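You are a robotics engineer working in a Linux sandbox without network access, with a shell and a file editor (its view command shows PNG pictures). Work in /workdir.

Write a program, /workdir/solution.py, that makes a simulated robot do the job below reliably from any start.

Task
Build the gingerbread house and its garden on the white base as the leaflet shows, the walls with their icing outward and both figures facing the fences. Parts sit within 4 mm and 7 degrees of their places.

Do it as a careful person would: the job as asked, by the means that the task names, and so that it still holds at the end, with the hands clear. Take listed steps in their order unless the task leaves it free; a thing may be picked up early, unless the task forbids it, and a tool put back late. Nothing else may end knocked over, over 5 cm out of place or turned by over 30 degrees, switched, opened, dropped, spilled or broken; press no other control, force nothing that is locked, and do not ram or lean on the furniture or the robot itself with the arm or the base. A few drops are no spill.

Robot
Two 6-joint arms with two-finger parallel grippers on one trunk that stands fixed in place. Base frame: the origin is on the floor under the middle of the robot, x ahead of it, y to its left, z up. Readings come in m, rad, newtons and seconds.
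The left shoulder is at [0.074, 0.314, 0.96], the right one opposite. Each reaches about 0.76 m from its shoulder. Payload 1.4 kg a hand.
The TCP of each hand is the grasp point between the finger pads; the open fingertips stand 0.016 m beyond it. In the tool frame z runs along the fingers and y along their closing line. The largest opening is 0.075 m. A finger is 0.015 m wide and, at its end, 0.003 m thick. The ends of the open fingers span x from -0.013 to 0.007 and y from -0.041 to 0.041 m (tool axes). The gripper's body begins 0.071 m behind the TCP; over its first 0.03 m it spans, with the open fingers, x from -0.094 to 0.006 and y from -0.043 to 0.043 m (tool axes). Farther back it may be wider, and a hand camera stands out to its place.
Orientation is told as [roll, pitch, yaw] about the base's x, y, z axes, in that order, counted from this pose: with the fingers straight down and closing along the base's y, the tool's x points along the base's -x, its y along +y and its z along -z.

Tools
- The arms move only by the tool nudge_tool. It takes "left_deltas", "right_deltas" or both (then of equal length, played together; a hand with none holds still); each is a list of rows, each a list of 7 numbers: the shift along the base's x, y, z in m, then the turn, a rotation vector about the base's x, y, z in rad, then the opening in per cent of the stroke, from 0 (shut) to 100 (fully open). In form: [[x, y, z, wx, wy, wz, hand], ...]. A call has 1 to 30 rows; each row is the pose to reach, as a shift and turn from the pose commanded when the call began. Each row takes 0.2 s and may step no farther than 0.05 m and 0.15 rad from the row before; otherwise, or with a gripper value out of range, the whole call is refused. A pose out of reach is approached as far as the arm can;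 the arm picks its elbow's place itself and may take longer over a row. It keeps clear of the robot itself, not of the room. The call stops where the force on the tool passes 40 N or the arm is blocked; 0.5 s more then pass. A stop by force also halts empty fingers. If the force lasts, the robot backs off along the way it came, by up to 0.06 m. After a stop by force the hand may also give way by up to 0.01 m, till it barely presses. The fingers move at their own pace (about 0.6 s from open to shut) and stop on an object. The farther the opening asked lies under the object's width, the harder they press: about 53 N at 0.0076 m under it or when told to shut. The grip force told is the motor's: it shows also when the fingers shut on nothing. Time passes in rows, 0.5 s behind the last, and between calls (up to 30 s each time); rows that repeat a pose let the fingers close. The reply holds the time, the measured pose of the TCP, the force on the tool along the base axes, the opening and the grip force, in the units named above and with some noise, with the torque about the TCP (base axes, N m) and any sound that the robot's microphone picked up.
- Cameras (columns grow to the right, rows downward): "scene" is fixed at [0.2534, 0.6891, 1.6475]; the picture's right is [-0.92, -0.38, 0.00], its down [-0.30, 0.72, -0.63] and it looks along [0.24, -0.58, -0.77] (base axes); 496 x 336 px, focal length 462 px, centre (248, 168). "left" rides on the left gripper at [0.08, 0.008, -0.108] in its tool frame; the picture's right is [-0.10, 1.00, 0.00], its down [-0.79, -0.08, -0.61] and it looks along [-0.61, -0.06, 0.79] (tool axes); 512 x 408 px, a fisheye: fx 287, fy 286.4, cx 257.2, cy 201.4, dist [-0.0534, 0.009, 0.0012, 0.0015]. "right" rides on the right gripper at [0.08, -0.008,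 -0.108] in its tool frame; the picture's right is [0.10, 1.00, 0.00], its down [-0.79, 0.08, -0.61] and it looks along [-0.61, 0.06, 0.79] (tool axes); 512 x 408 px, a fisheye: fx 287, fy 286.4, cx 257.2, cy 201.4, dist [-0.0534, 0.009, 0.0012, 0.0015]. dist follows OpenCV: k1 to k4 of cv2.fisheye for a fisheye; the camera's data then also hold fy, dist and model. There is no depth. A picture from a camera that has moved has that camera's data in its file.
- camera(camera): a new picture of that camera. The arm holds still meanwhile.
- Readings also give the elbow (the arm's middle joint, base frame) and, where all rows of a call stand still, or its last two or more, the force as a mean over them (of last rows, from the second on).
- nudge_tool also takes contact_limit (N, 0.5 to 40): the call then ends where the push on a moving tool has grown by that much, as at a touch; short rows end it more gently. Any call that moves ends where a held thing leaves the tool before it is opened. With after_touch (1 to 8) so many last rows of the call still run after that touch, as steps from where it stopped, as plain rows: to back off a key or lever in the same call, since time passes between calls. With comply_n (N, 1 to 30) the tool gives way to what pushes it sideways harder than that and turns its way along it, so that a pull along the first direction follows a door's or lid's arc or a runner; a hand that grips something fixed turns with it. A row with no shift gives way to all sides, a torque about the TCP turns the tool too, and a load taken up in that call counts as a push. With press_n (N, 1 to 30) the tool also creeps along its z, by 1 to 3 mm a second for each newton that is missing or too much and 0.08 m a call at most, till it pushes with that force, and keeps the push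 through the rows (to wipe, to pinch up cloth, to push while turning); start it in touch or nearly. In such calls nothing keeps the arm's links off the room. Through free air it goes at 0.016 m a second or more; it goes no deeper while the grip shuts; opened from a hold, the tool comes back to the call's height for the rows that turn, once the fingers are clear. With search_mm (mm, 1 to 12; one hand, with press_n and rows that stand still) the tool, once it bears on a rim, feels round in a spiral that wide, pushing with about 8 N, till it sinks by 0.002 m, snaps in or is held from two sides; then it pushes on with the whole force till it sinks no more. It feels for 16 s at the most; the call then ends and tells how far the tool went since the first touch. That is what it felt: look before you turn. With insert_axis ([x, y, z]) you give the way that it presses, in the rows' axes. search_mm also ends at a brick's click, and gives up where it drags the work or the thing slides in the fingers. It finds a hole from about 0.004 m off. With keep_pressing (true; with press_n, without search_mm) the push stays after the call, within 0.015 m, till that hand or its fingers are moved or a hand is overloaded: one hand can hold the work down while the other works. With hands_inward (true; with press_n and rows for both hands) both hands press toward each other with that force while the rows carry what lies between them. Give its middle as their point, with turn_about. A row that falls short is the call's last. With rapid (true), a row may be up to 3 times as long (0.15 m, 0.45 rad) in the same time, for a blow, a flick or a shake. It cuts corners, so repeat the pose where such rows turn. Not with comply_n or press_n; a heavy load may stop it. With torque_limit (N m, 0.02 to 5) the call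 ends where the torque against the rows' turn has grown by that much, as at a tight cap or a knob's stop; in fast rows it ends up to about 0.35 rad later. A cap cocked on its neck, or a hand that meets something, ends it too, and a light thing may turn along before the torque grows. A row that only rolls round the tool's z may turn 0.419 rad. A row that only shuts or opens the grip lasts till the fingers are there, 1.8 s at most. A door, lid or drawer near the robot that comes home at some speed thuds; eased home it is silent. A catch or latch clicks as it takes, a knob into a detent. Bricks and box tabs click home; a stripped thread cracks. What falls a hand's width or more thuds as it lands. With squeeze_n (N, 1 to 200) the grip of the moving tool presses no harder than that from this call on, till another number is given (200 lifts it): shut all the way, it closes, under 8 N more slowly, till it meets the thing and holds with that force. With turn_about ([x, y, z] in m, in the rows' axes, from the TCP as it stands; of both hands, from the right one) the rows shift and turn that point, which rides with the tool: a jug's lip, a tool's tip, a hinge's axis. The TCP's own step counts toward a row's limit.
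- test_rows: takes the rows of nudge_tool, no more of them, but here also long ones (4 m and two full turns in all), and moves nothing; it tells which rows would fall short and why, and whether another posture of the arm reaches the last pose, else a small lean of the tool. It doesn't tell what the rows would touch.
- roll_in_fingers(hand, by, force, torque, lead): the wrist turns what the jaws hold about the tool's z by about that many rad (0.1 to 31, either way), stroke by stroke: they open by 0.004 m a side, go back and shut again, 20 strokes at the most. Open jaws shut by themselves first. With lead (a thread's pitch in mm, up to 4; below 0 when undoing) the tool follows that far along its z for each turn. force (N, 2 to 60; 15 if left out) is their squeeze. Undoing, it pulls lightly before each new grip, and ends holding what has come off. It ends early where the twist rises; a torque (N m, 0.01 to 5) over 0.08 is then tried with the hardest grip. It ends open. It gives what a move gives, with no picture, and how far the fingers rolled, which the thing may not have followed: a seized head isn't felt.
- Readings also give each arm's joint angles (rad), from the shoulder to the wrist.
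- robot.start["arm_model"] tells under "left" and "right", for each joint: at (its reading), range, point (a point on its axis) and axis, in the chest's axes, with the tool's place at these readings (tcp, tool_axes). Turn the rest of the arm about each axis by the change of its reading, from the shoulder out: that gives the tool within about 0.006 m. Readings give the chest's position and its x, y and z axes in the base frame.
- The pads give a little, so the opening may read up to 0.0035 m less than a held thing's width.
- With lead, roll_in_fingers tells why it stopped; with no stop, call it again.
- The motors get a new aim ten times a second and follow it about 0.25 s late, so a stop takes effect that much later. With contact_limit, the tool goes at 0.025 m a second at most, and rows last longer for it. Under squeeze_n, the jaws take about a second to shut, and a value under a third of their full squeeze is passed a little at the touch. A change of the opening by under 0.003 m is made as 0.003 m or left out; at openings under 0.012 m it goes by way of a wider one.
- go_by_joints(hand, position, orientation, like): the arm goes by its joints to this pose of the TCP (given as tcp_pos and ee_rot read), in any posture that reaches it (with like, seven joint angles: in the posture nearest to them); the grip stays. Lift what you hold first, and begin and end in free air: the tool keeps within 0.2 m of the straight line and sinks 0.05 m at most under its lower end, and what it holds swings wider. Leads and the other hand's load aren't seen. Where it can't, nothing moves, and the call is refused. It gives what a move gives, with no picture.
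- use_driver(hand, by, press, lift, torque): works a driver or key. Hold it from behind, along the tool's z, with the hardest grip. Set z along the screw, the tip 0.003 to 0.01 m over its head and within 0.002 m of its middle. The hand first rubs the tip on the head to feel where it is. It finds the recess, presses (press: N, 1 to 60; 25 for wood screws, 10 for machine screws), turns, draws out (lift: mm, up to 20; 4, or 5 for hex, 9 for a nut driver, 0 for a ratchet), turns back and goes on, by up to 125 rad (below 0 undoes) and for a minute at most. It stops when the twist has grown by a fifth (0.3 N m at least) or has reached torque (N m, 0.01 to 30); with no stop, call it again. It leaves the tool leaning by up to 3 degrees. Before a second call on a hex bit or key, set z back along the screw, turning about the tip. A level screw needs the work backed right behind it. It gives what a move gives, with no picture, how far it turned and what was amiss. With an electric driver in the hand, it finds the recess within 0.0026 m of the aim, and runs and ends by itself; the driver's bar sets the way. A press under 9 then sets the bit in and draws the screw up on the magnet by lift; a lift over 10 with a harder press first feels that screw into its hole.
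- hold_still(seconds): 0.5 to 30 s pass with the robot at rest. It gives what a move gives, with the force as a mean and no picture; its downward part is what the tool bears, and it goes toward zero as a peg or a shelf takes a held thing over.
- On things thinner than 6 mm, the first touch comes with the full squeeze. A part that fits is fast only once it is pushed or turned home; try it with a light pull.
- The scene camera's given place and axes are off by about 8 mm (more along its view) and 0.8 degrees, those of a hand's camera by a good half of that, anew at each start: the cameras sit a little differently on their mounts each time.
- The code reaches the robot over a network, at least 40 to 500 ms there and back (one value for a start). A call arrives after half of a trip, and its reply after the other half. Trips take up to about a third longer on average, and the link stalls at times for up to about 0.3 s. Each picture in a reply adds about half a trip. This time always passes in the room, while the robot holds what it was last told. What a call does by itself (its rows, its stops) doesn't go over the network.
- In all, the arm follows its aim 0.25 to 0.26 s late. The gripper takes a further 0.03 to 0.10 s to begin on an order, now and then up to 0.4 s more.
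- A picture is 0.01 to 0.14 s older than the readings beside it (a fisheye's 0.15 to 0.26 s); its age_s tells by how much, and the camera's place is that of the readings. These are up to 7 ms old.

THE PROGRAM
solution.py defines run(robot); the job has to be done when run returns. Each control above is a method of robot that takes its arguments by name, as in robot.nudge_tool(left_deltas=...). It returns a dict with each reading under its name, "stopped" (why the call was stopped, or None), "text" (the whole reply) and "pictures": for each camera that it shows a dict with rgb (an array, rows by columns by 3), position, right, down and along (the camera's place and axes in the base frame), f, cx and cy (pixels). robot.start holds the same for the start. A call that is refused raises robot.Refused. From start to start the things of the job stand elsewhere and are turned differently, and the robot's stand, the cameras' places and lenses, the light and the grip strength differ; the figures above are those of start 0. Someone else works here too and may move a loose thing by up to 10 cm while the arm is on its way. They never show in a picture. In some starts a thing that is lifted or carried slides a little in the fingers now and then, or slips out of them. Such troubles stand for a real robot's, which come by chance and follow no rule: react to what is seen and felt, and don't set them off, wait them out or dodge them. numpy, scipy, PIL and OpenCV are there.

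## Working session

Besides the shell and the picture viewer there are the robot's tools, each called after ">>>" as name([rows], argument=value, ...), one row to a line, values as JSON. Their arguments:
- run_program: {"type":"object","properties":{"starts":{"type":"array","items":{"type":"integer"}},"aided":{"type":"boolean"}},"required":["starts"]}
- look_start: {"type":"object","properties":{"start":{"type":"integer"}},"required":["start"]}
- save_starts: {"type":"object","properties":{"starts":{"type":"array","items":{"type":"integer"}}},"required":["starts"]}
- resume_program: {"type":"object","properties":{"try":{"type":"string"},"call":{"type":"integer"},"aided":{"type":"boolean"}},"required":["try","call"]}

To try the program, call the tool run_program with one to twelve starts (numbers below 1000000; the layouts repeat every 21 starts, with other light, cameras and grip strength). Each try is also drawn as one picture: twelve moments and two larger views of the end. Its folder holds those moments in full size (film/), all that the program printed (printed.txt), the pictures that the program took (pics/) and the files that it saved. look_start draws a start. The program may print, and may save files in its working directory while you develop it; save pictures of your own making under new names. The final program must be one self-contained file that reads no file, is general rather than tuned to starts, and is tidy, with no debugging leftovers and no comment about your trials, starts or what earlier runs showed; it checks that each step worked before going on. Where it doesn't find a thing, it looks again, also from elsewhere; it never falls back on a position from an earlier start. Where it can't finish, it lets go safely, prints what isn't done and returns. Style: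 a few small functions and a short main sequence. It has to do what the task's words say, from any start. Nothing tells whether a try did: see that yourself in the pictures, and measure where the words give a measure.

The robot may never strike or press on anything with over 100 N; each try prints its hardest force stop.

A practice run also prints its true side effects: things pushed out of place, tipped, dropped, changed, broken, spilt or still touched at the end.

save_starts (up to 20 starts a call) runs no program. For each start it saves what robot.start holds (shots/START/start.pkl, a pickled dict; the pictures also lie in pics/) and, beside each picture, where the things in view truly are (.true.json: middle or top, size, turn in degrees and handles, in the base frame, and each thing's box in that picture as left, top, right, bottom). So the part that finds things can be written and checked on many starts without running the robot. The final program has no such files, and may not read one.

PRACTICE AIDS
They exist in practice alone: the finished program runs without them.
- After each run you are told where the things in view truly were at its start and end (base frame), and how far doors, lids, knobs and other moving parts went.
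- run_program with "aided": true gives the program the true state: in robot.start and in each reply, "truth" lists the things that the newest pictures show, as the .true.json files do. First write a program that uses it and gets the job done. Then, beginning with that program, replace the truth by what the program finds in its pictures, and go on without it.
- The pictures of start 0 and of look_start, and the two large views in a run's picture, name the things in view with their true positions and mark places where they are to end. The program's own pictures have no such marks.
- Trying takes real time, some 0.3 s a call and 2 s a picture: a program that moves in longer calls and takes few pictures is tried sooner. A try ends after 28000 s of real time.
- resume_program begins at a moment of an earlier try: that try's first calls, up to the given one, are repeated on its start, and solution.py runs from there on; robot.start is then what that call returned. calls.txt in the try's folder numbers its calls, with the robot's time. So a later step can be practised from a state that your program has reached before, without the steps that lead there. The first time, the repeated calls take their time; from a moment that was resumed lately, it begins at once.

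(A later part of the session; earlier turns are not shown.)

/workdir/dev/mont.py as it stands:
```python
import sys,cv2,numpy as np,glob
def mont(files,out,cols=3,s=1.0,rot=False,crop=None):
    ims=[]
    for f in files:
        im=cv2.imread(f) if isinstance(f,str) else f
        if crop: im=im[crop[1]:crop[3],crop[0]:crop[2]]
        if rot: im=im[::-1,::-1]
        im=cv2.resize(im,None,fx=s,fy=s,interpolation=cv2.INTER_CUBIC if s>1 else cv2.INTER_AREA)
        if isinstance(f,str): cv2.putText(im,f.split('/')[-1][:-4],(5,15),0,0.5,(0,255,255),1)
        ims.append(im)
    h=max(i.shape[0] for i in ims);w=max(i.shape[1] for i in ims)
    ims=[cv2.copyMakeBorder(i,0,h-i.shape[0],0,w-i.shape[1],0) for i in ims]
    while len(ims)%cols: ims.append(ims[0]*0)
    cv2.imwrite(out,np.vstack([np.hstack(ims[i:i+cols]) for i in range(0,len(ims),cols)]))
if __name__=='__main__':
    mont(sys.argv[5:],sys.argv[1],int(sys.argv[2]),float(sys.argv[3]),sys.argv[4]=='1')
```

View /workdir/tmp/m.png

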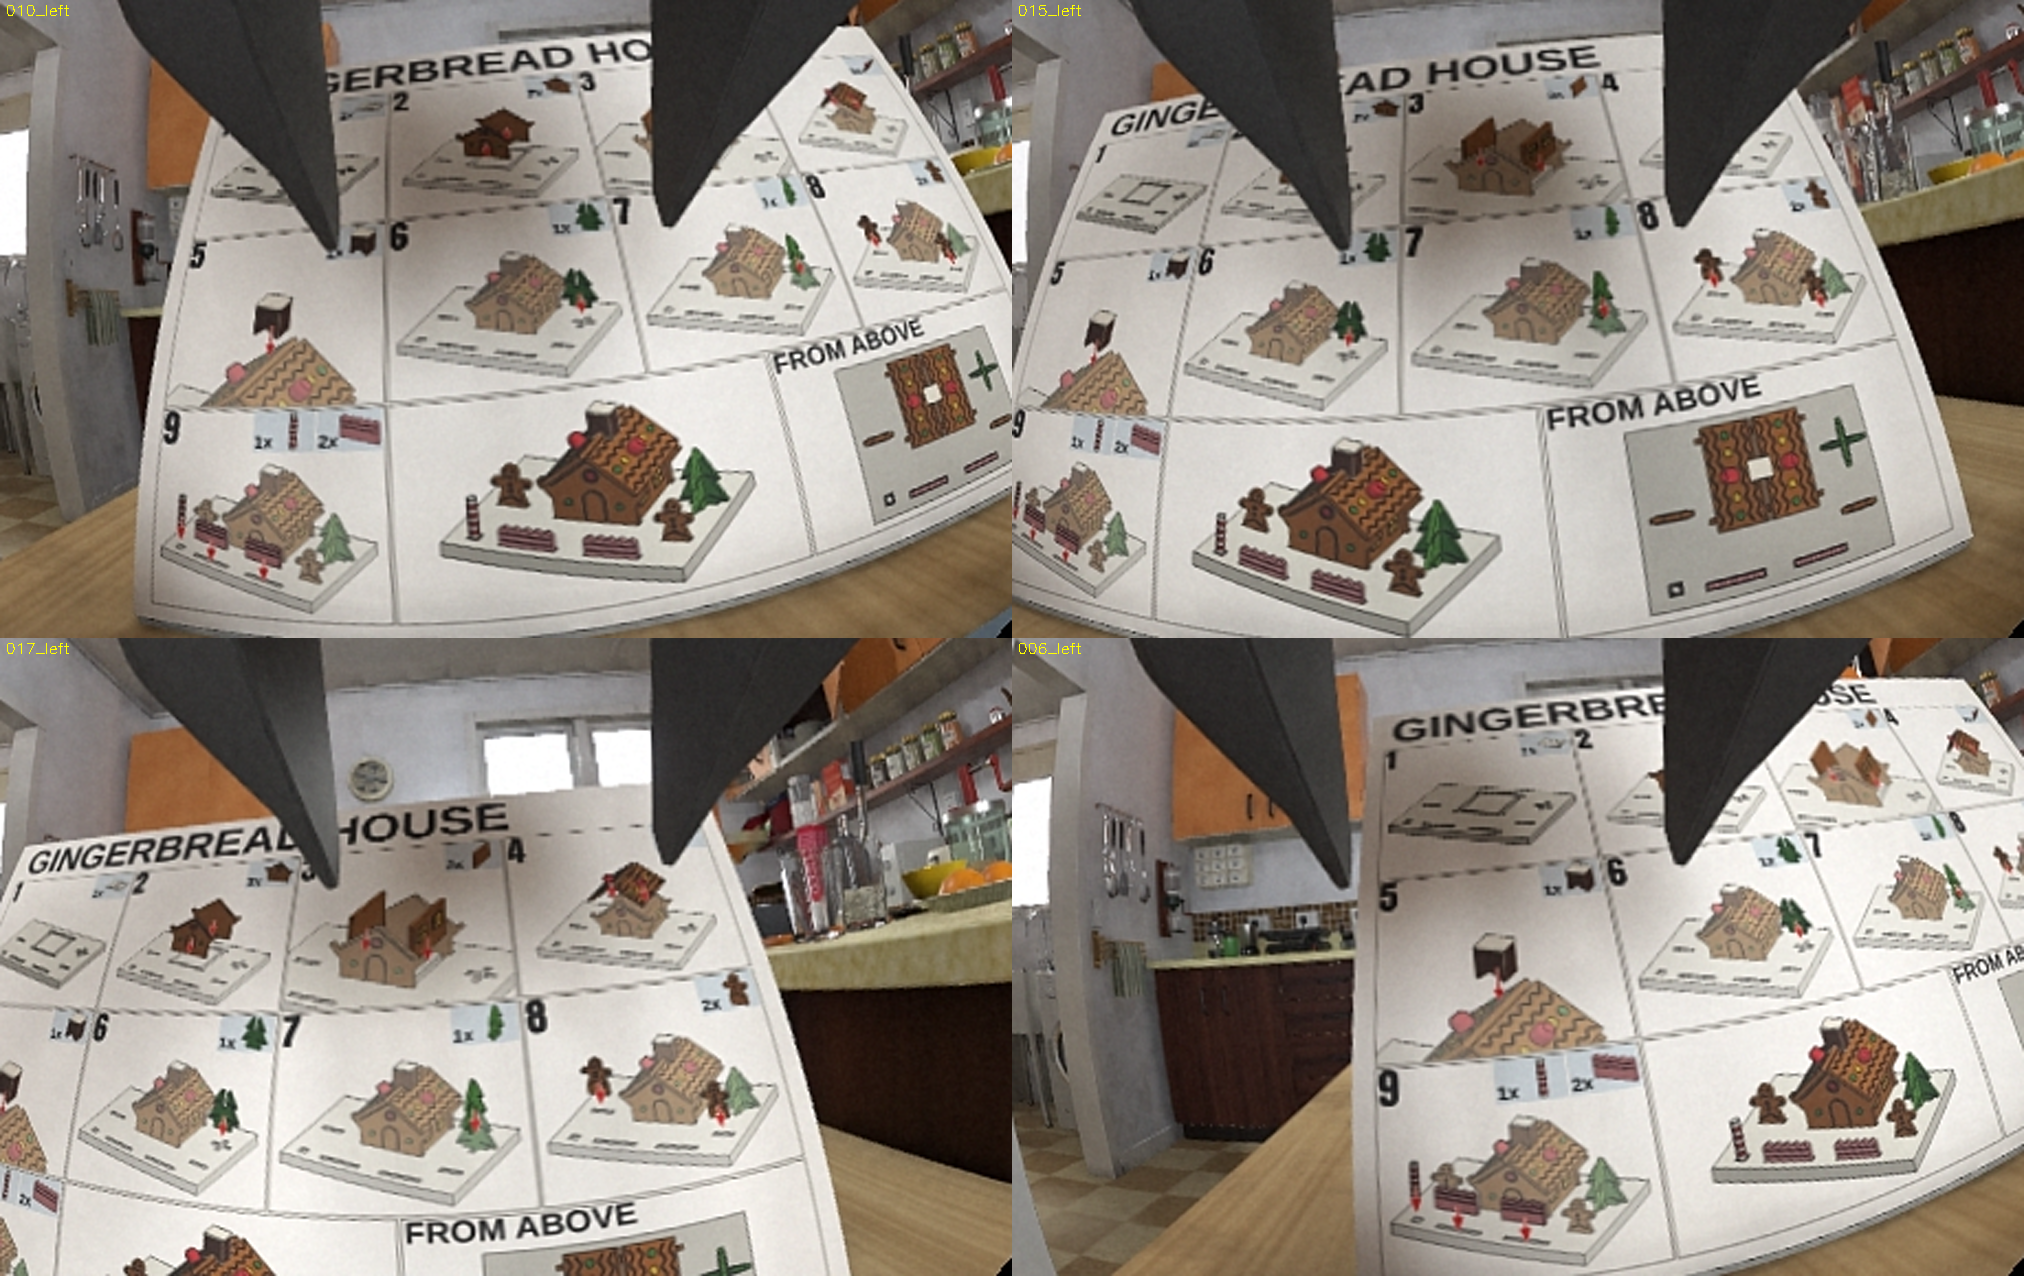

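```bash
cd /workdir; cat > dev/kin.py <<'E'
import numpy as np
from scipy.spatial.transform import Rotation as Rot
R0=np.diag([-1.,1,-1])
def rpy(r): return Rot.from_euler('xyz',r).as_matrix()@R0
L1,L2,L3,LZ,LX,OFF=0.264,0.2523,0.074,0.1662,0.0445,0.2401
LO=np.array([-2.583,-1.536,0.30,-1.536,0.035,-2.059]);HI=np.array([3.019,2.059,3.054,1.536,3.107,2.059])
def rot(ax,a): return Rot.from_rotvec(np.array(ax,float)*a).as_matrix()
def fk(q,s):
    # s=+1 left, -1 right ; q 6 joints
    psi=-s*q[0]; e=np.array([np.cos(psi),np.sin(psi),0]);up=np.array([0,0,1.])
    d=lambda a: e*np.sin(a)+up*np.cos(a)
    sh=np.array([0.06,0.3*s,0.96])+0.02*e
    el=sh+L1*d(q[1]); j4=el+L2*d(q[1]+q[2]-OFF); th=q[1]+q[2]+q[3]; W=j4+L3*d(th)
    R=rot([0,0,1],psi)@rot([0,1,0],th-np.pi)@rot([1,0,0],s*(q[4]-np.pi/2))@rot([0,0,1],s*q[5])@R0
    return W+R@[LX,0,LZ],R,(sh,el,j4,W)
def ik(p,R,s):
    W=p-R@[LX,0,LZ]; v=W-[0.06,0.3*s,0.96]; psi=np.arctan2(v[1],v[0])
    M=rot([0,0,1],-psi)@R@R0
    a,b,c=Rot.from_matrix(M).as_euler('YXZ')
    th=a+np.pi
    r=np.hypot(v[0],v[1])-0.02-L3*np.sin(th); h=v[2]-L3*np.cos(th)
    D=np.hypot(r,h); ce=(D*D-L1*L1-L2*L2)/(2*L1*L2)
    el=np.arccos(np.clip(ce,-1,1))
    q2=np.arctan2(r,h)-np.arctan2(L2*np.sin(el),L1+L2*np.cos(el))
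    q=np.array([-s*psi,q2,el+OFF,th-q2-el-OFF,s*b+np.pi/2,s*c])
    return q,L1+L2-D
def margin(p,R,s):
    q,sl=ik(np.array(p,float),R,s)
    return min(sl/0.1,(q-LO)[[0,1,3,4,5]].min(),(HI-q).min())
if __name__=='__main__':
    import pickle
    np.set_printoptions(precision=4,suppress=True)
    log=pickle.load(open('runs/003_start11/log.pkl','rb'))
    for e in log:
        if e[0]=='go':
            n=e[1];r=e[4];s=1 if n=='left' else -1
            q=np.delete(r[n+'_joint angles'],2);p,R,_=fk(q,s)
            Rm=rpy(r[n+'_ee_rot'])
            print(p-r[n+'_tcp_pos'],Rot.from_matrix(R@Rm.T).as_rotvec(),ik(np.array(r[n+'_tcp_pos']),Rm,s)[0]-q)
E
python3 dev/kin.py
```

```text
[-0.0007 -0.      0.0002] [0.0007 0.0014 0.002 ] [ 0.0009  0.0011 -0.0005 -0.0021  0.0001  0.0029]
[-0.0005 -0.0002 -0.0003] [-0.0018 -0.0012 -0.0015] [ 0.      0.0022 -0.0056  0.005   0.002  -0.0005]
[-0.0002  0.0005 -0.0005] [ 0.0006 -0.0016  0.0014] [ 0.0004  0.0001 -0.0038  0.0051 -0.0014  0.0004]
[-0.0001 -0.0002 -0.0004] [-0.0007 -0.0012 -0.0004] [-0.0004  0.0004 -0.0032  0.0041  0.0001 -0.0001]
[-0.0002  0.0001  0.0003] [-0.0018 -0.0008  0.0006] [ 0.0002  0.0017 -0.0026  0.0019  0.0003 -0.0014]
[ 0.0002  0.0003 -0.0001] [ 0.     -0.0018  0.0013] [ 0.0003  0.0016 -0.0047  0.0049 -0.0014  0.0005]
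[-0.0004 -0.     -0.0015] [0.001  0.0012 0.0009] [-0.0006 -0.0015 -0.0023  0.0018 -0.0013 -0.0009]
[-0.0002  0.0001 -0.0007] [ 0.0003  0.001  -0.    ] [ 0.      0.0191 -0.0409  0.0206  0.0002 -0.0003]
[-0.0001  0.0003 -0.0006] [-0.001  -0.0002 -0.0012] [ 0.0006  0.0301 -0.0639  0.0349  0.0019  0.0006]
[-0.0005 -0.0001  0.    ] [ 0.0003 -0.0005  0.0005] [-0.001   0.0215 -0.0438  0.0222 -0.0014 -0.0007]
[-0.0004 -0.0003 -0.    ] [-0.0016  0.0002  0.0002] [-0.0005  0.0087 -0.0174  0.0087  0.0005 -0.0018]
[-0.0004 -0.0002 -0.0009] [0.0008 0.0005 0.001 ] [-0.0009  0.0019 -0.007   0.0034 -0.0016 -0.0013]
[-0.0007 -0.0007 -0.0002] [ 0.0001 -0.0012 -0.0015] [-0.0016  0.0264 -0.0549  0.0296 -0.0007  0.0006]
[-0.0004  0.0005 -0.0007] [0.0002 0.0019 0.0001] [ 0.0005  0.0237 -0.0499  0.0244  0.001  -0.0005]
[-0.0005  0.0001 -0.0011] [ 0.0013  0.0018 -0.0015] [-0.0002  0.0137 -0.0309  0.0155  0.0009  0.0011]
[-0.0006 -0.0004  0.0002] [0.0005 0.0001 0.    ] [-0.0012  0.0029 -0.0042  0.0011 -0.0004 -0.0012]
[-0.0006 -0.0003  0.0001] [ 0.0007  0.0011 -0.001 ] [-0.0015  0.0012 -0.0013 -0.001  -0.0006 -0.0005]
```

```bash
cd /workdir; cat > dev/lib0.py <<'E'
import numpy as np, pickle, os, cv2, sys
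sys.path.insert(0,'/workdir/dev')
from kin import *
np.set_printoptions(precision=4,suppress=True,linewidth=160)
class Arm:
    def __init__(s,robot,name,log):
        s.r=robot;s.n=name;s.last=robot.start;s.g=100;s.log=log;s.s=1 if name=='left' else -1
    def pose(s):
        return np.array(s.last[s.n+'_tcp_pos']),rpy(s.last[s.n+'_ee_rot'])
    def go(s,p,R,g=None,step=0.04,**kw):
        if g is not None: s.g=g
        p=np.array(p,float)
        if margin(p,R,s.s)<0.02:
            print('UNREACH',p,ik(p,R,s.s)); return None
        p0,Ra=s.pose()
        d=np.array(p)-p0; w=Rot.from_matrix(R@Ra.T).as_rotvec()
        n=int(max(1,np.ceil(np.linalg.norm(d)/step),np.ceil(np.linalg.norm(w)/0.14)))
        rows=[list(d*(i+1)/n)+list(w*(i+1)/n)+[s.g] for i in range(n)]
        s.last=s.r.nudge_tool(**{s.n+'_deltas':rows},**kw)
        s.log.append(('go',s.n,np.array(p),R,s.last))
        if s.last['stopped']: print('stopped',s.last['stopped'])
        return s.last
    def show(s,tag=''):
        r=s.last
        print(tag,r[s.n+'_tcp_pos'],r[s.n+'_ee_rot'],r[s.n+'_wrist_force'],r[s.n+'_opening'],r[s.n+'_grip_force'],r['stopped'],[l for l in r['text'].split('\n') if not l.startswith(('left_','right_','chest','clock')) and 'joints allow' not in l])
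    def snap(s,tag=''):
        r=s.r.camera(camera=s.n)
        s.log.append(('snap',s.n,tag,s.last,r))
        return r
def D(r=0,p=0,y=0): return rpy(np.radians([r,p,y]))
E
cat > solution.py <<'E'
import sys; sys.path.insert(0,'/workdir/dev')
from lib0 import *
def run(robot):
    log=[]
    o=np.array([0.46,0,0])
    L=Arm(robot,'left',log);R=Arm(robot,'right',log)
    r=R.go([0.27,-0.4,1.0],D())
    L.go(o+[-0.14,0.10,0.88],D(),0); L.snap()
    L.go(o+[-0.14,0.10,0.80],D()); L.snap()
    L.go(o+[-0.14,0.10,0.778],D(),step=0.01);L.show(); L.snap()
    for i in range(6):
        p,_=L.pose()
        L.go([p[0]+0.012,0.10,0.778],D(),step=0.006);L.show('push')
    r=L.snap()
    print([t for t in r['truth'] if 'base' in t['name'] or 'board' in t['name']])
    L.go(o+[-0.14,0.10,0.78],D());L.go(o+[-0.14,0.10,0.88],D())
    L.go(o+[-0.21,0.245,0.88],D())
    L.go(o+[-0.21,0.245,0.776],D(),step=0.02);L.show(); L.snap()
    for i in range(6):
        p,_=L.pose()
        L.go([p[0]+0.012,0.245,0.776],D(),step=0.006);L.show('push')
    r=L.snap()
    print([t for t in r['truth'] if 'base' in t['name'] or 'board' in t['name']])
    L.go(o+[-0.21,0.245,0.78],D());L.go(o+[-0.21,0.245,0.9],D())
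    pickle.dump(log,open('log.pkl','wb'))
E
```

```text
(no output)
```

>>> run_program(starts=[11], aided=true)

```text
start 11: the program ran to its end; ended at 30 s after 28 calls; force stops 0; side effects: none; picture: runs/004_start11/film.png
truly, at the start (base frame, m): gingerbread gable middle [0.535, 0.245, 0.807], turned -90.0 degrees; gingerbread wall middle [0.425, 0.245, 0.784], turned -90.0 degrees; gingerbread roof panel middle [0.437, -0.248, 0.764], turned 0.0 degrees; gingerbread figure middle [0.31, 0.287, 0.787], turned -90.0 degrees; wafer fence middle [0.28, 0.055, 0.772], turned -90.0 degrees; gingerbread gable middle [0.48, 0.245, 0.807], turned -90.0 degrees; gingerbread wall middle [0.37, 0.245, 0.784], turned -90.0 degrees; gingerbread roof panel middle [0.567, -0.23, 0.764], turned -71.0 degrees; gingerbread figure middle [0.31, 0.203, 0.787], turned -90.0 degrees; wafer fence middle [0.28, -0.055, 0.772], turned -90.0 degrees; chocolate chimney middle [0.344, -0.194, 0.772], turned 81.0 degrees; forked tree half middle [0.28, -0.165, 0.792], turned -90.0 degrees; pointed tree half middle [0.28, -0.268, 0.799], turned -90.0 degrees; peppermint stick middle [0.35, -0.285, 0.787], turned -90.0 degrees; pastry board middle [0.42, 0.0, 0.754], turned -90.0 degrees; grooved house base middle [0.46, 0.0, 0.763], turned -90.0 degrees
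truly, at the end (base frame, m): gingerbread gable middle [0.535, 0.245, 0.807], turned -90.0 degrees; gingerbread wall middle [0.425, 0.245, 0.784], turned -90.0 degrees; gingerbread roof panel middle [0.437, -0.248, 0.764], turned 0.0 degrees; gingerbread figure middle [0.31, 0.287, 0.787], turned -90.0 degrees; wafer fence middle [0.28, 0.055, 0.772], turned -90.0 degrees; gingerbread gable middle [0.48, 0.245, 0.807], turned -90.0 degrees; gingerbread wall middle [0.37, 0.245, 0.784], turned -90.0 degrees; gingerbread roof panel middle [0.567, -0.23, 0.764], turned -71.0 degrees; gingerbread figure middle [0.31, 0.203, 0.787], turned -90.0 degrees; wafer fence middle [0.28, -0.055, 0.772], turned -90.0 degrees; chocolate chimney middle [0.344, -0.194, 0.772], turned 81.0 degrees; forked tree half middle [0.28, -0.165, 0.792], turned -90.0 degrees; pointed tree half middle [0.28, -0.268, 0.799], turned -90.0 degrees; peppermint stick middle [0.35, -0.285, 0.787], turned -90.0 degrees; pastry board middle [0.42, 0.0, 0.754], turned -90.0 degrees; grooved house base middle [0.461, 0.0, 0.763], turned -90.0 degrees
 [0.3202, 0.1012, 0.7765] [-0.002, -0.003, 0.005] [0.5, -1.0, 1.2] 0.0 33.8 None []
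push [0.33, 0.0994, 0.7747] [-0.003, -0.005, 0.009] [-2.9, 0.8, 1.2] 0.0 33.8 None []
push [0.3329, 0.101, 0.7774] [0.012, 0.033, 0.0] [-4.9, 1.2, 0.7] 0.0 33.8 None []
push [0.3341, 0.1012, 0.7782] [0.007, 0.05, -0.014] [-4.0, -0.7, -0.5] 0.0 34.2 None []
push [0.3345, 0.101, 0.7781] [0.003, 0.053, -0.012] [-5.7, -0.9, 1.6] 0.0 34.5 None []
push [0.3348, 0.1012, 0.7778] [0.003, 0.051, -0.009] [-7.9, -0.7, 2.0] 0.0 34.6 None []
push [0.3353, 0.101, 0.7775] [0.001, 0.045, -0.007] [-6.9, -1.0, 4.9] 0.0 35.1 None []
[{'name': 'pastry board', 'centre': [0.42, 0.0, 0.754], 'size': [0.66, 0.36, 0.028], 'yaw': -90.0, 'tilt': 0, 'foot_top_z': [0.74, 0.768]}, {'name': 'grooved house base', 'centre': [0.46, 0.0, 0.763], 'size': [0.3, 0.22, 0.022], 'yaw': -90.0, 'tilt': 0, 'foot_top_z': [0.752, 0.774]}]
 [0.2473, 0.2479, 0.7771] [-0.002, -0.004, -0.003] [0.0, -1.0, 2.2] 0.0 34.0 None []
push [0.2582, 0.2452, 0.7747] [-0.005, 0.0, -0.001] [-2.4, 0.1, 0.6] 0.0 34.3 None []
push [0.2703, 0.2426, 0.7757] [-0.005, -0.002, -0.001] [-2.1, -0.4, 0.4] 0.0 33.9 None []
push [0.2753, 0.244, 0.7763] [-0.002, 0.024, 0.001] [-3.5, -0.2, 0.0] 0.0 34.0 None []
push [0.2764, 0.2442, 0.7765] [-0.005, 0.042, 0.005] [-4.3, -1.7, 0.8] 0.0 34.5 None []
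push [0.277, 0.2443, 0.7766] [-0.007, 0.047, 0.0] [-6.6, -1.9, 3.4] 0.0 34.0 None []
push [0.2776, 0.2439, 0.7764] [-0.007, 0.049, -0.005] [-5.6, -1.6, 3.5] 0.0 34.1 None []
[{'name': 'pastry board', 'centre': [0.42, 0.0, 0.754], 'size': [0.66, 0.36, 0.028], 'yaw': -90.0, 'tilt': 0, 'foot_top_z': [0.74, 0.768]}, {'name': 'grooved house base', 'centre': [0.461, 0.0, 0.763], 'size': [0.3, 0.22, 0.022], 'yaw': -90.0, 'tilt': 0, 'foot_top_z': [0.752, 0.774]}]
```

```bash
cd /workdir; cat > solution.py <<'E'
import sys; sys.path.insert(0,'/workdir/dev')
from lib0 import *
def tr(L):
    r=L.snap()
    print([(t['name'],t['centre'],t['yaw']) for t in r['truth'] if 'base' in t['name'] or 'board' in t['name']])
def run(robot):
    log=[]
    o=np.array([0.46,0,0])
    L=Arm(robot,'left',log);R=Arm(robot,'right',log)
    r=R.go([0.27,-0.4,1.0],D())
    L.go(o+[-0.14,0.02,0.88],D(),0); L.snap()
    L.go(o+[-0.135,0.02,0.80],D()); L.snap()
    for d in (0.02,0.03,0.045,0.06):
        L.go(o+[-0.135,0.02,0.778],D(),step=0.01);L.show()
        p,_=L.pose()
        L.go([o[0]-0.125+d,0.02,0.778],D(),step=0.004);L.show('push')
        tr(L)
    L.go(o+[-0.14,0.02,0.78],D());L.go(o+[-0.14,0.10,0.88],D())
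    L.go(o+[-0.21,0.245,0.88],D())
    for d in (0.02,0.04,0.06):
        L.go(o+[-0.20,0.245,0.776],D(),step=0.02);L.show()
        L.go([o[0]-0.185+d,0.245,0.776],D(),step=0.004);L.show('push')
        tr(L)
    L.go(o+[-0.21,0.245,0.78],D());L.go(o+[-0.21,0.245,0.9],D())
    pickle.dump(log,open('log.pkl','wb'))
E
```

```text
(no output)
```

>>> run_program(starts=[11], aided=true)

```text
start 11: the program ran to its end; ended at 41 s after 31 calls; force stops 0; side effects: none; picture: runs/005_start11/film.png
truly, at the start (base frame, m): gingerbread gable middle [0.535, 0.245, 0.807], turned -90.0 degrees; gingerbread wall middle [0.425, 0.245, 0.784], turned -90.0 degrees; gingerbread roof panel middle [0.437, -0.248, 0.764], turned 0.0 degrees; gingerbread figure middle [0.31, 0.287, 0.787], turned -90.0 degrees; wafer fence middle [0.28, 0.055, 0.772], turned -90.0 degrees; gingerbread gable middle [0.48, 0.245, 0.807], turned -90.0 degrees; gingerbread wall middle [0.37, 0.245, 0.784], turned -90.0 degrees; gingerbread roof panel middle [0.567, -0.23, 0.764], turned -71.0 degrees; gingerbread figure middle [0.31, 0.203, 0.787], turned -90.0 degrees; wafer fence middle [0.28, -0.055, 0.772], turned -90.0 degrees; chocolate chimney middle [0.344, -0.194, 0.772], turned 81.0 degrees; forked tree half middle [0.28, -0.165, 0.792], turned -90.0 degrees; pointed tree half middle [0.28, -0.268, 0.799], turned -90.0 degrees; peppermint stick middle [0.35, -0.285, 0.787], turned -90.0 degrees; pastry board middle [0.42, 0.0, 0.754], turned -90.0 degrees; grooved house base middle [0.46, 0.0, 0.763], turned -90.0 degrees
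truly, at the end (base frame, m): gingerbread gable middle [0.536, 0.245, 0.807], turned -90.0 degrees; gingerbread wall middle [0.426, 0.245, 0.784], turned -90.0 degrees; gingerbread roof panel middle [0.437, -0.248, 0.764], turned 0.0 degrees; gingerbread figure middle [0.311, 0.287, 0.787], turned -90.0 degrees; wafer fence middle [0.28, 0.055, 0.772], turned -90.0 degrees; gingerbread gable middle [0.481, 0.245, 0.807], turned -90.0 degrees; gingerbread wall middle [0.371, 0.245, 0.784], turned -90.0 degrees; gingerbread roof panel middle [0.567, -0.23, 0.764], turned -71.0 degrees; gingerbread figure middle [0.311, 0.203, 0.787], turned -90.0 degrees; wafer fence middle [0.28, -0.055, 0.772], turned -90.0 degrees; chocolate chimney middle [0.344, -0.194, 0.772], turned 81.0 degrees; forked tree half middle [0.28, -0.165, 0.792], turned -90.0 degrees; pointed tree half middle [0.28, -0.268, 0.799], turned -90.0 degrees; peppermint stick middle [0.35, -0.285, 0.787], turned -90.0 degrees; pastry board middle [0.42, 0.0, 0.754], turned -90.0 degrees; grooved house base middle [0.47, 0.001, 0.763], turned -91.0 degrees
 [0.3238, 0.0197, 0.7768] [-0.002, 0.001, 0.004] [0.3, -0.5, 1.0] 0.0 33.8 None []
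push [0.33, 0.0194, 0.7744] [0.021, 0.07, -0.003] [-6.9, 1.1, 0.9] 0.0 34.3 None []
[('pastry board', [0.42, 0.0, 0.754], -90.0), ('grooved house base', [0.46, 0.0, 0.763], -90.0)]
 [0.3302, 0.0192, 0.7734] [-0.016, 0.016, -0.007] [0.6, -3.1, 2.4] 0.0 33.8 None []
push [0.3377, 0.0214, 0.7802] [0.021, 0.07, -0.014] [-5.8, -1.4, -0.2] 0.0 34.2 None []
[('pastry board', [0.42, 0.0, 0.754], -90.0), ('grooved house base', [0.461, 0.0, 0.763], -90.0)]
 [0.3368, 0.0215, 0.7782] [-0.016, -0.017, 0.0] [-0.4, -4.0, 3.4] 0.0 34.6 None []
push [0.3493, 0.023, 0.7832] [0.033, 0.082, -0.003] [-13.0, 2.0, 4.2] 0.0 34.7 None []
[('pastry board', [0.42, 0.0, 0.754], -90.0), ('grooved house base', [0.468, 0.0, 0.763], -91.0)]
 [0.3473, 0.0229, 0.7806] [-0.009, -0.038, -0.005] [-3.4, -1.3, 10.9] 0.0 34.2 None []
push [0.3508, 0.0224, 0.7834] [0.037, 0.127, 0.0] [-16.5, 3.2, 9.2] 0.0 33.9 None []
[('pastry board', [0.42, 0.0, 0.754], -90.0), ('grooved house base', [0.469, 0.0, 0.763], -91.0)]
 [0.2609, 0.2459, 0.7827] [0.002, 0.004, -0.002] [-1.1, 0.9, 1.3] 0.0 34.1 None []
push [0.2752, 0.2437, 0.7752] [0.01, 0.056, 0.001] [-4.3, -0.7, 5.6] 0.0 34.3 None []
[('pastry board', [0.42, 0.0, 0.754], -90.0), ('grooved house base', [0.47, 0.001, 0.763], -91.0)]
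 [0.2709, 0.2441, 0.7704] [-0.01, -0.024, 0.0] [3.1, -0.5, 1.1] 0.0 34.1 None []
push [0.2796, 0.2459, 0.7794] [-0.002, 0.112, 0.002] [-8.5, 0.0, 0.4] 0.0 34.0 None []
[('pastry board', [0.42, 0.0, 0.754], -90.0), ('grooved house base', [0.47, 0.001, 0.763], -91.0)]
 [0.2766, 0.2454, 0.7763] [-0.012, -0.04, -0.004] [0.7, -0.5, 2.8] 0.0 33.5 None []
push [0.2821, 0.2459, 0.7795] [0.015, 0.181, -0.002] [-13.8, -0.5, 4.5] 0.0 34.4 None []
[('pastry board', [0.42, 0.0, 0.754], -90.0), ('grooved house base', [0.47, 0.001, 0.763], -91.0)]
```

```bash
cd /workdir; cat > solution.py <<'E'
import sys; sys.path.insert(0,'/workdir/dev')
from lib0 import *
def run(robot):
    log=[]
    o=np.array([0.46,0,0])
    L=Arm(robot,'left',log);R=Arm(robot,'right',log)
    r=R.go([0.27,-0.4,1.0],D())
    def look(A,p,rot):
        if A.go(o+p,D(*rot)) is not None:
            A.go(o+p,D(*rot)); A.snap(); 
    # base
    look(L,[0.0,0.05,0.93],(0,0,0))
    look(L,[-0.05,0.05,0.88],(0,20,0))
    look(L,[-0.09,0.06,0.81],(0,20,0))
    look(L,[-0.09,0.09,0.80],(0,0,0))
    look(L,[-0.02,0.03,0.81],(0,10,0))
    look(L,[0.03,0.03,0.80],(0,0,0))
    look(L,[0.08,0.03,0.80],(0,-15,0))
    look(L,[0.0,0.1,0.80],(0,0,0))
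    look(L,[0.0,0.1,0.92],(0,0,0))
    # gables
    look(L,[-0.02,0.245,0.90],(0,0,0))
    look(L,[-0.02,0.245,0.88],(0,-30,0))
    look(L,[-0.02,0.20,0.86],(0,-30,0))
    look(L,[-0.02,0.20,0.90],(0,0,0))
    look(L,[-0.11,0.245,0.86],(0,-10,0))
    look(L,[-0.19,0.287,0.86],(0,-20,0))
    look(L,[-0.19,0.287,0.81],(0,-25,0))
    look(L,[-0.19,0.287,0.86],(0,0,0))
    look(L,[-0.20,0.055,0.86],(0,0,0))
    look(L,[-0.21,0.055,0.81],(0,-20,0))
    L.go([0.27,0.1,0.95],D());L.go([0.27,0.4,0.98],D())
    look(R,[-0.22,-0.165,0.90],(0,0,0))
    look(R,[-0.215,-0.165,0.83],(0,-25,0))
    look(R,[-0.215,-0.268,0.84],(0,-25,0))
    look(R,[-0.2,-0.268,0.9],(0,0,0))
    look(R,[-0.12,-0.24,0.88],(0,0,0))
    look(R,[-0.116,-0.194,0.83],(0,0,0))
    look(R,[-0.116,-0.194,0.83],(0,0,80))
    look(R,[-0.116,-0.194,0.88],(0,0,0))
    look(R,[-0.023,-0.248,0.81],(0,0,0))
    look(R,[-0.023,-0.248,0.86],(0,20,0))
    look(R,[0.03,-0.115,0.81],(0,0,0))
    look(R,[-0.04,-0.115,0.81],(0,10,0))
    look(R,[0.0,-0.115,0.9],(0,0,0))
    pickle.dump(log,open('log.pkl','wb'))
E
```

```text
(no output)
```

>>> run_program(starts=[11])

```text
start 11: the program ran to its end; ended at 67 s after 78 calls; force stops 0; side effects: none; picture: runs/006_start11/film.png
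truly, at the start (base frame, m): gingerbread gable middle [0.535, 0.245, 0.807], turned -90.0 degrees; gingerbread wall middle [0.425, 0.245, 0.784], turned -90.0 degrees; gingerbread roof panel middle [0.437, -0.248, 0.764], turned 0.0 degrees; gingerbread figure middle [0.31, 0.287, 0.787], turned -90.0 degrees; wafer fence middle [0.28, 0.055, 0.772], turned -90.0 degrees; gingerbread gable middle [0.48, 0.245, 0.807], turned -90.0 degrees; gingerbread wall middle [0.37, 0.245, 0.784], turned -90.0 degrees; gingerbread roof panel middle [0.567, -0.23, 0.764], turned -71.0 degrees; gingerbread figure middle [0.31, 0.203, 0.787], turned -90.0 degrees; wafer fence middle [0.28, -0.055, 0.772], turned -90.0 degrees; chocolate chimney middle [0.344, -0.194, 0.772], turned 81.0 degrees; forked tree half middle [0.28, -0.165, 0.792], turned -90.0 degrees; pointed tree half middle [0.28, -0.268, 0.799], turned -90.0 degrees; peppermint stick middle [0.35, -0.285, 0.787], turned -90.0 degrees; pastry board middle [0.42, 0.0, 0.754], turned -90.0 degrees; grooved house base middle [0.46, 0.0, 0.763], turned -90.0 degrees
truly, at the end (base frame, m): gingerbread gable middle [0.535, 0.245, 0.807], turned -90.0 degrees; gingerbread wall middle [0.425, 0.245, 0.784], turned -90.0 degrees; gingerbread roof panel middle [0.437, -0.248, 0.764], turned 0.0 degrees; gingerbread figure middle [0.31, 0.287, 0.787], turned -90.0 degrees; wafer fence middle [0.28, 0.055, 0.772], turned -90.0 degrees; gingerbread gable middle [0.481, 0.301, 0.822], turned -90.0 degrees; gingerbread wall middle [0.37, 0.245, 0.784], turned -90.0 degrees; gingerbread roof panel middle [0.567, -0.23, 0.764], turned -71.0 degrees; gingerbread figure middle [0.31, 0.203, 0.787], turned -90.0 degrees; wafer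 fence middle [0.28, -0.055, 0.772], turned -90.0 degrees; chocolate chimney middle [0.344, -0.194, 0.772], turned 81.0 degrees; forked tree half middle [0.28, -0.165, 0.792], turned -90.0 degrees; pointed tree half middle [0.28, -0.268, 0.799], turned -90.0 degrees; peppermint stick middle [0.35, -0.285, 0.787], turned -90.0 degrees; grooved house base middle [0.46, 0.0, 0.763], turned -90.0 degrees; pastry board middle [0.42, 0.0, 0.754], turned -90.0 degrees
UNREACH [0.46 0.05 0.93] (array([0.5123, 1.1655, 0.2401, 1.7359, 1.5708, 0.5123]), np.float64(-0.016865138136869517))
UNREACH [0.41 0.05 0.88] (array([0.5084, 1.3213, 0.2401, 1.888 , 1.4035, 0.4824]), np.float64(-0.01621853641554527))
UNREACH [0.44 0.03 0.81] (array([0.5378, 1.4193, 0.2401, 1.6325, 1.4817, 0.5311]), np.float64(-0.007873873595334202))
UNREACH [0.49 0.03 0.8 ] (array([0.5173, 1.4195, 0.2401, 1.482 , 1.5708, 0.5173]), np.float64(-0.015719453176026854))
UNREACH [0.54 0.03 0.8 ] (array([0.5124, 1.4085, 0.2401, 1.2635, 1.698 , 0.4977]), np.float64(-0.004409070357404454))
UNREACH [0.46 0.1  0.92] (array([0.4228, 0.9959, 0.5885, 1.5572, 1.5708, 0.4228]), np.float64(0.007808694078227374))
UNREACH [ 0.437 -0.248  0.86 ] (array([0.1089, 1.0722, 0.801 , 1.6156, 1.5336, 0.1024]), np.float64(0.02015764906717976))
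```

```bash
cd /workdir; python3 dev/mont.py tmp/m.png 4 1 1 $(ls runs/006_start11/pics/*left.png | tail -n +2); python3 dev/mont.py tmp/m2.png 4 1 1 $(ls runs/006_start11/pics/*right.png | tail -n +2)
```

```text
(no output)
```

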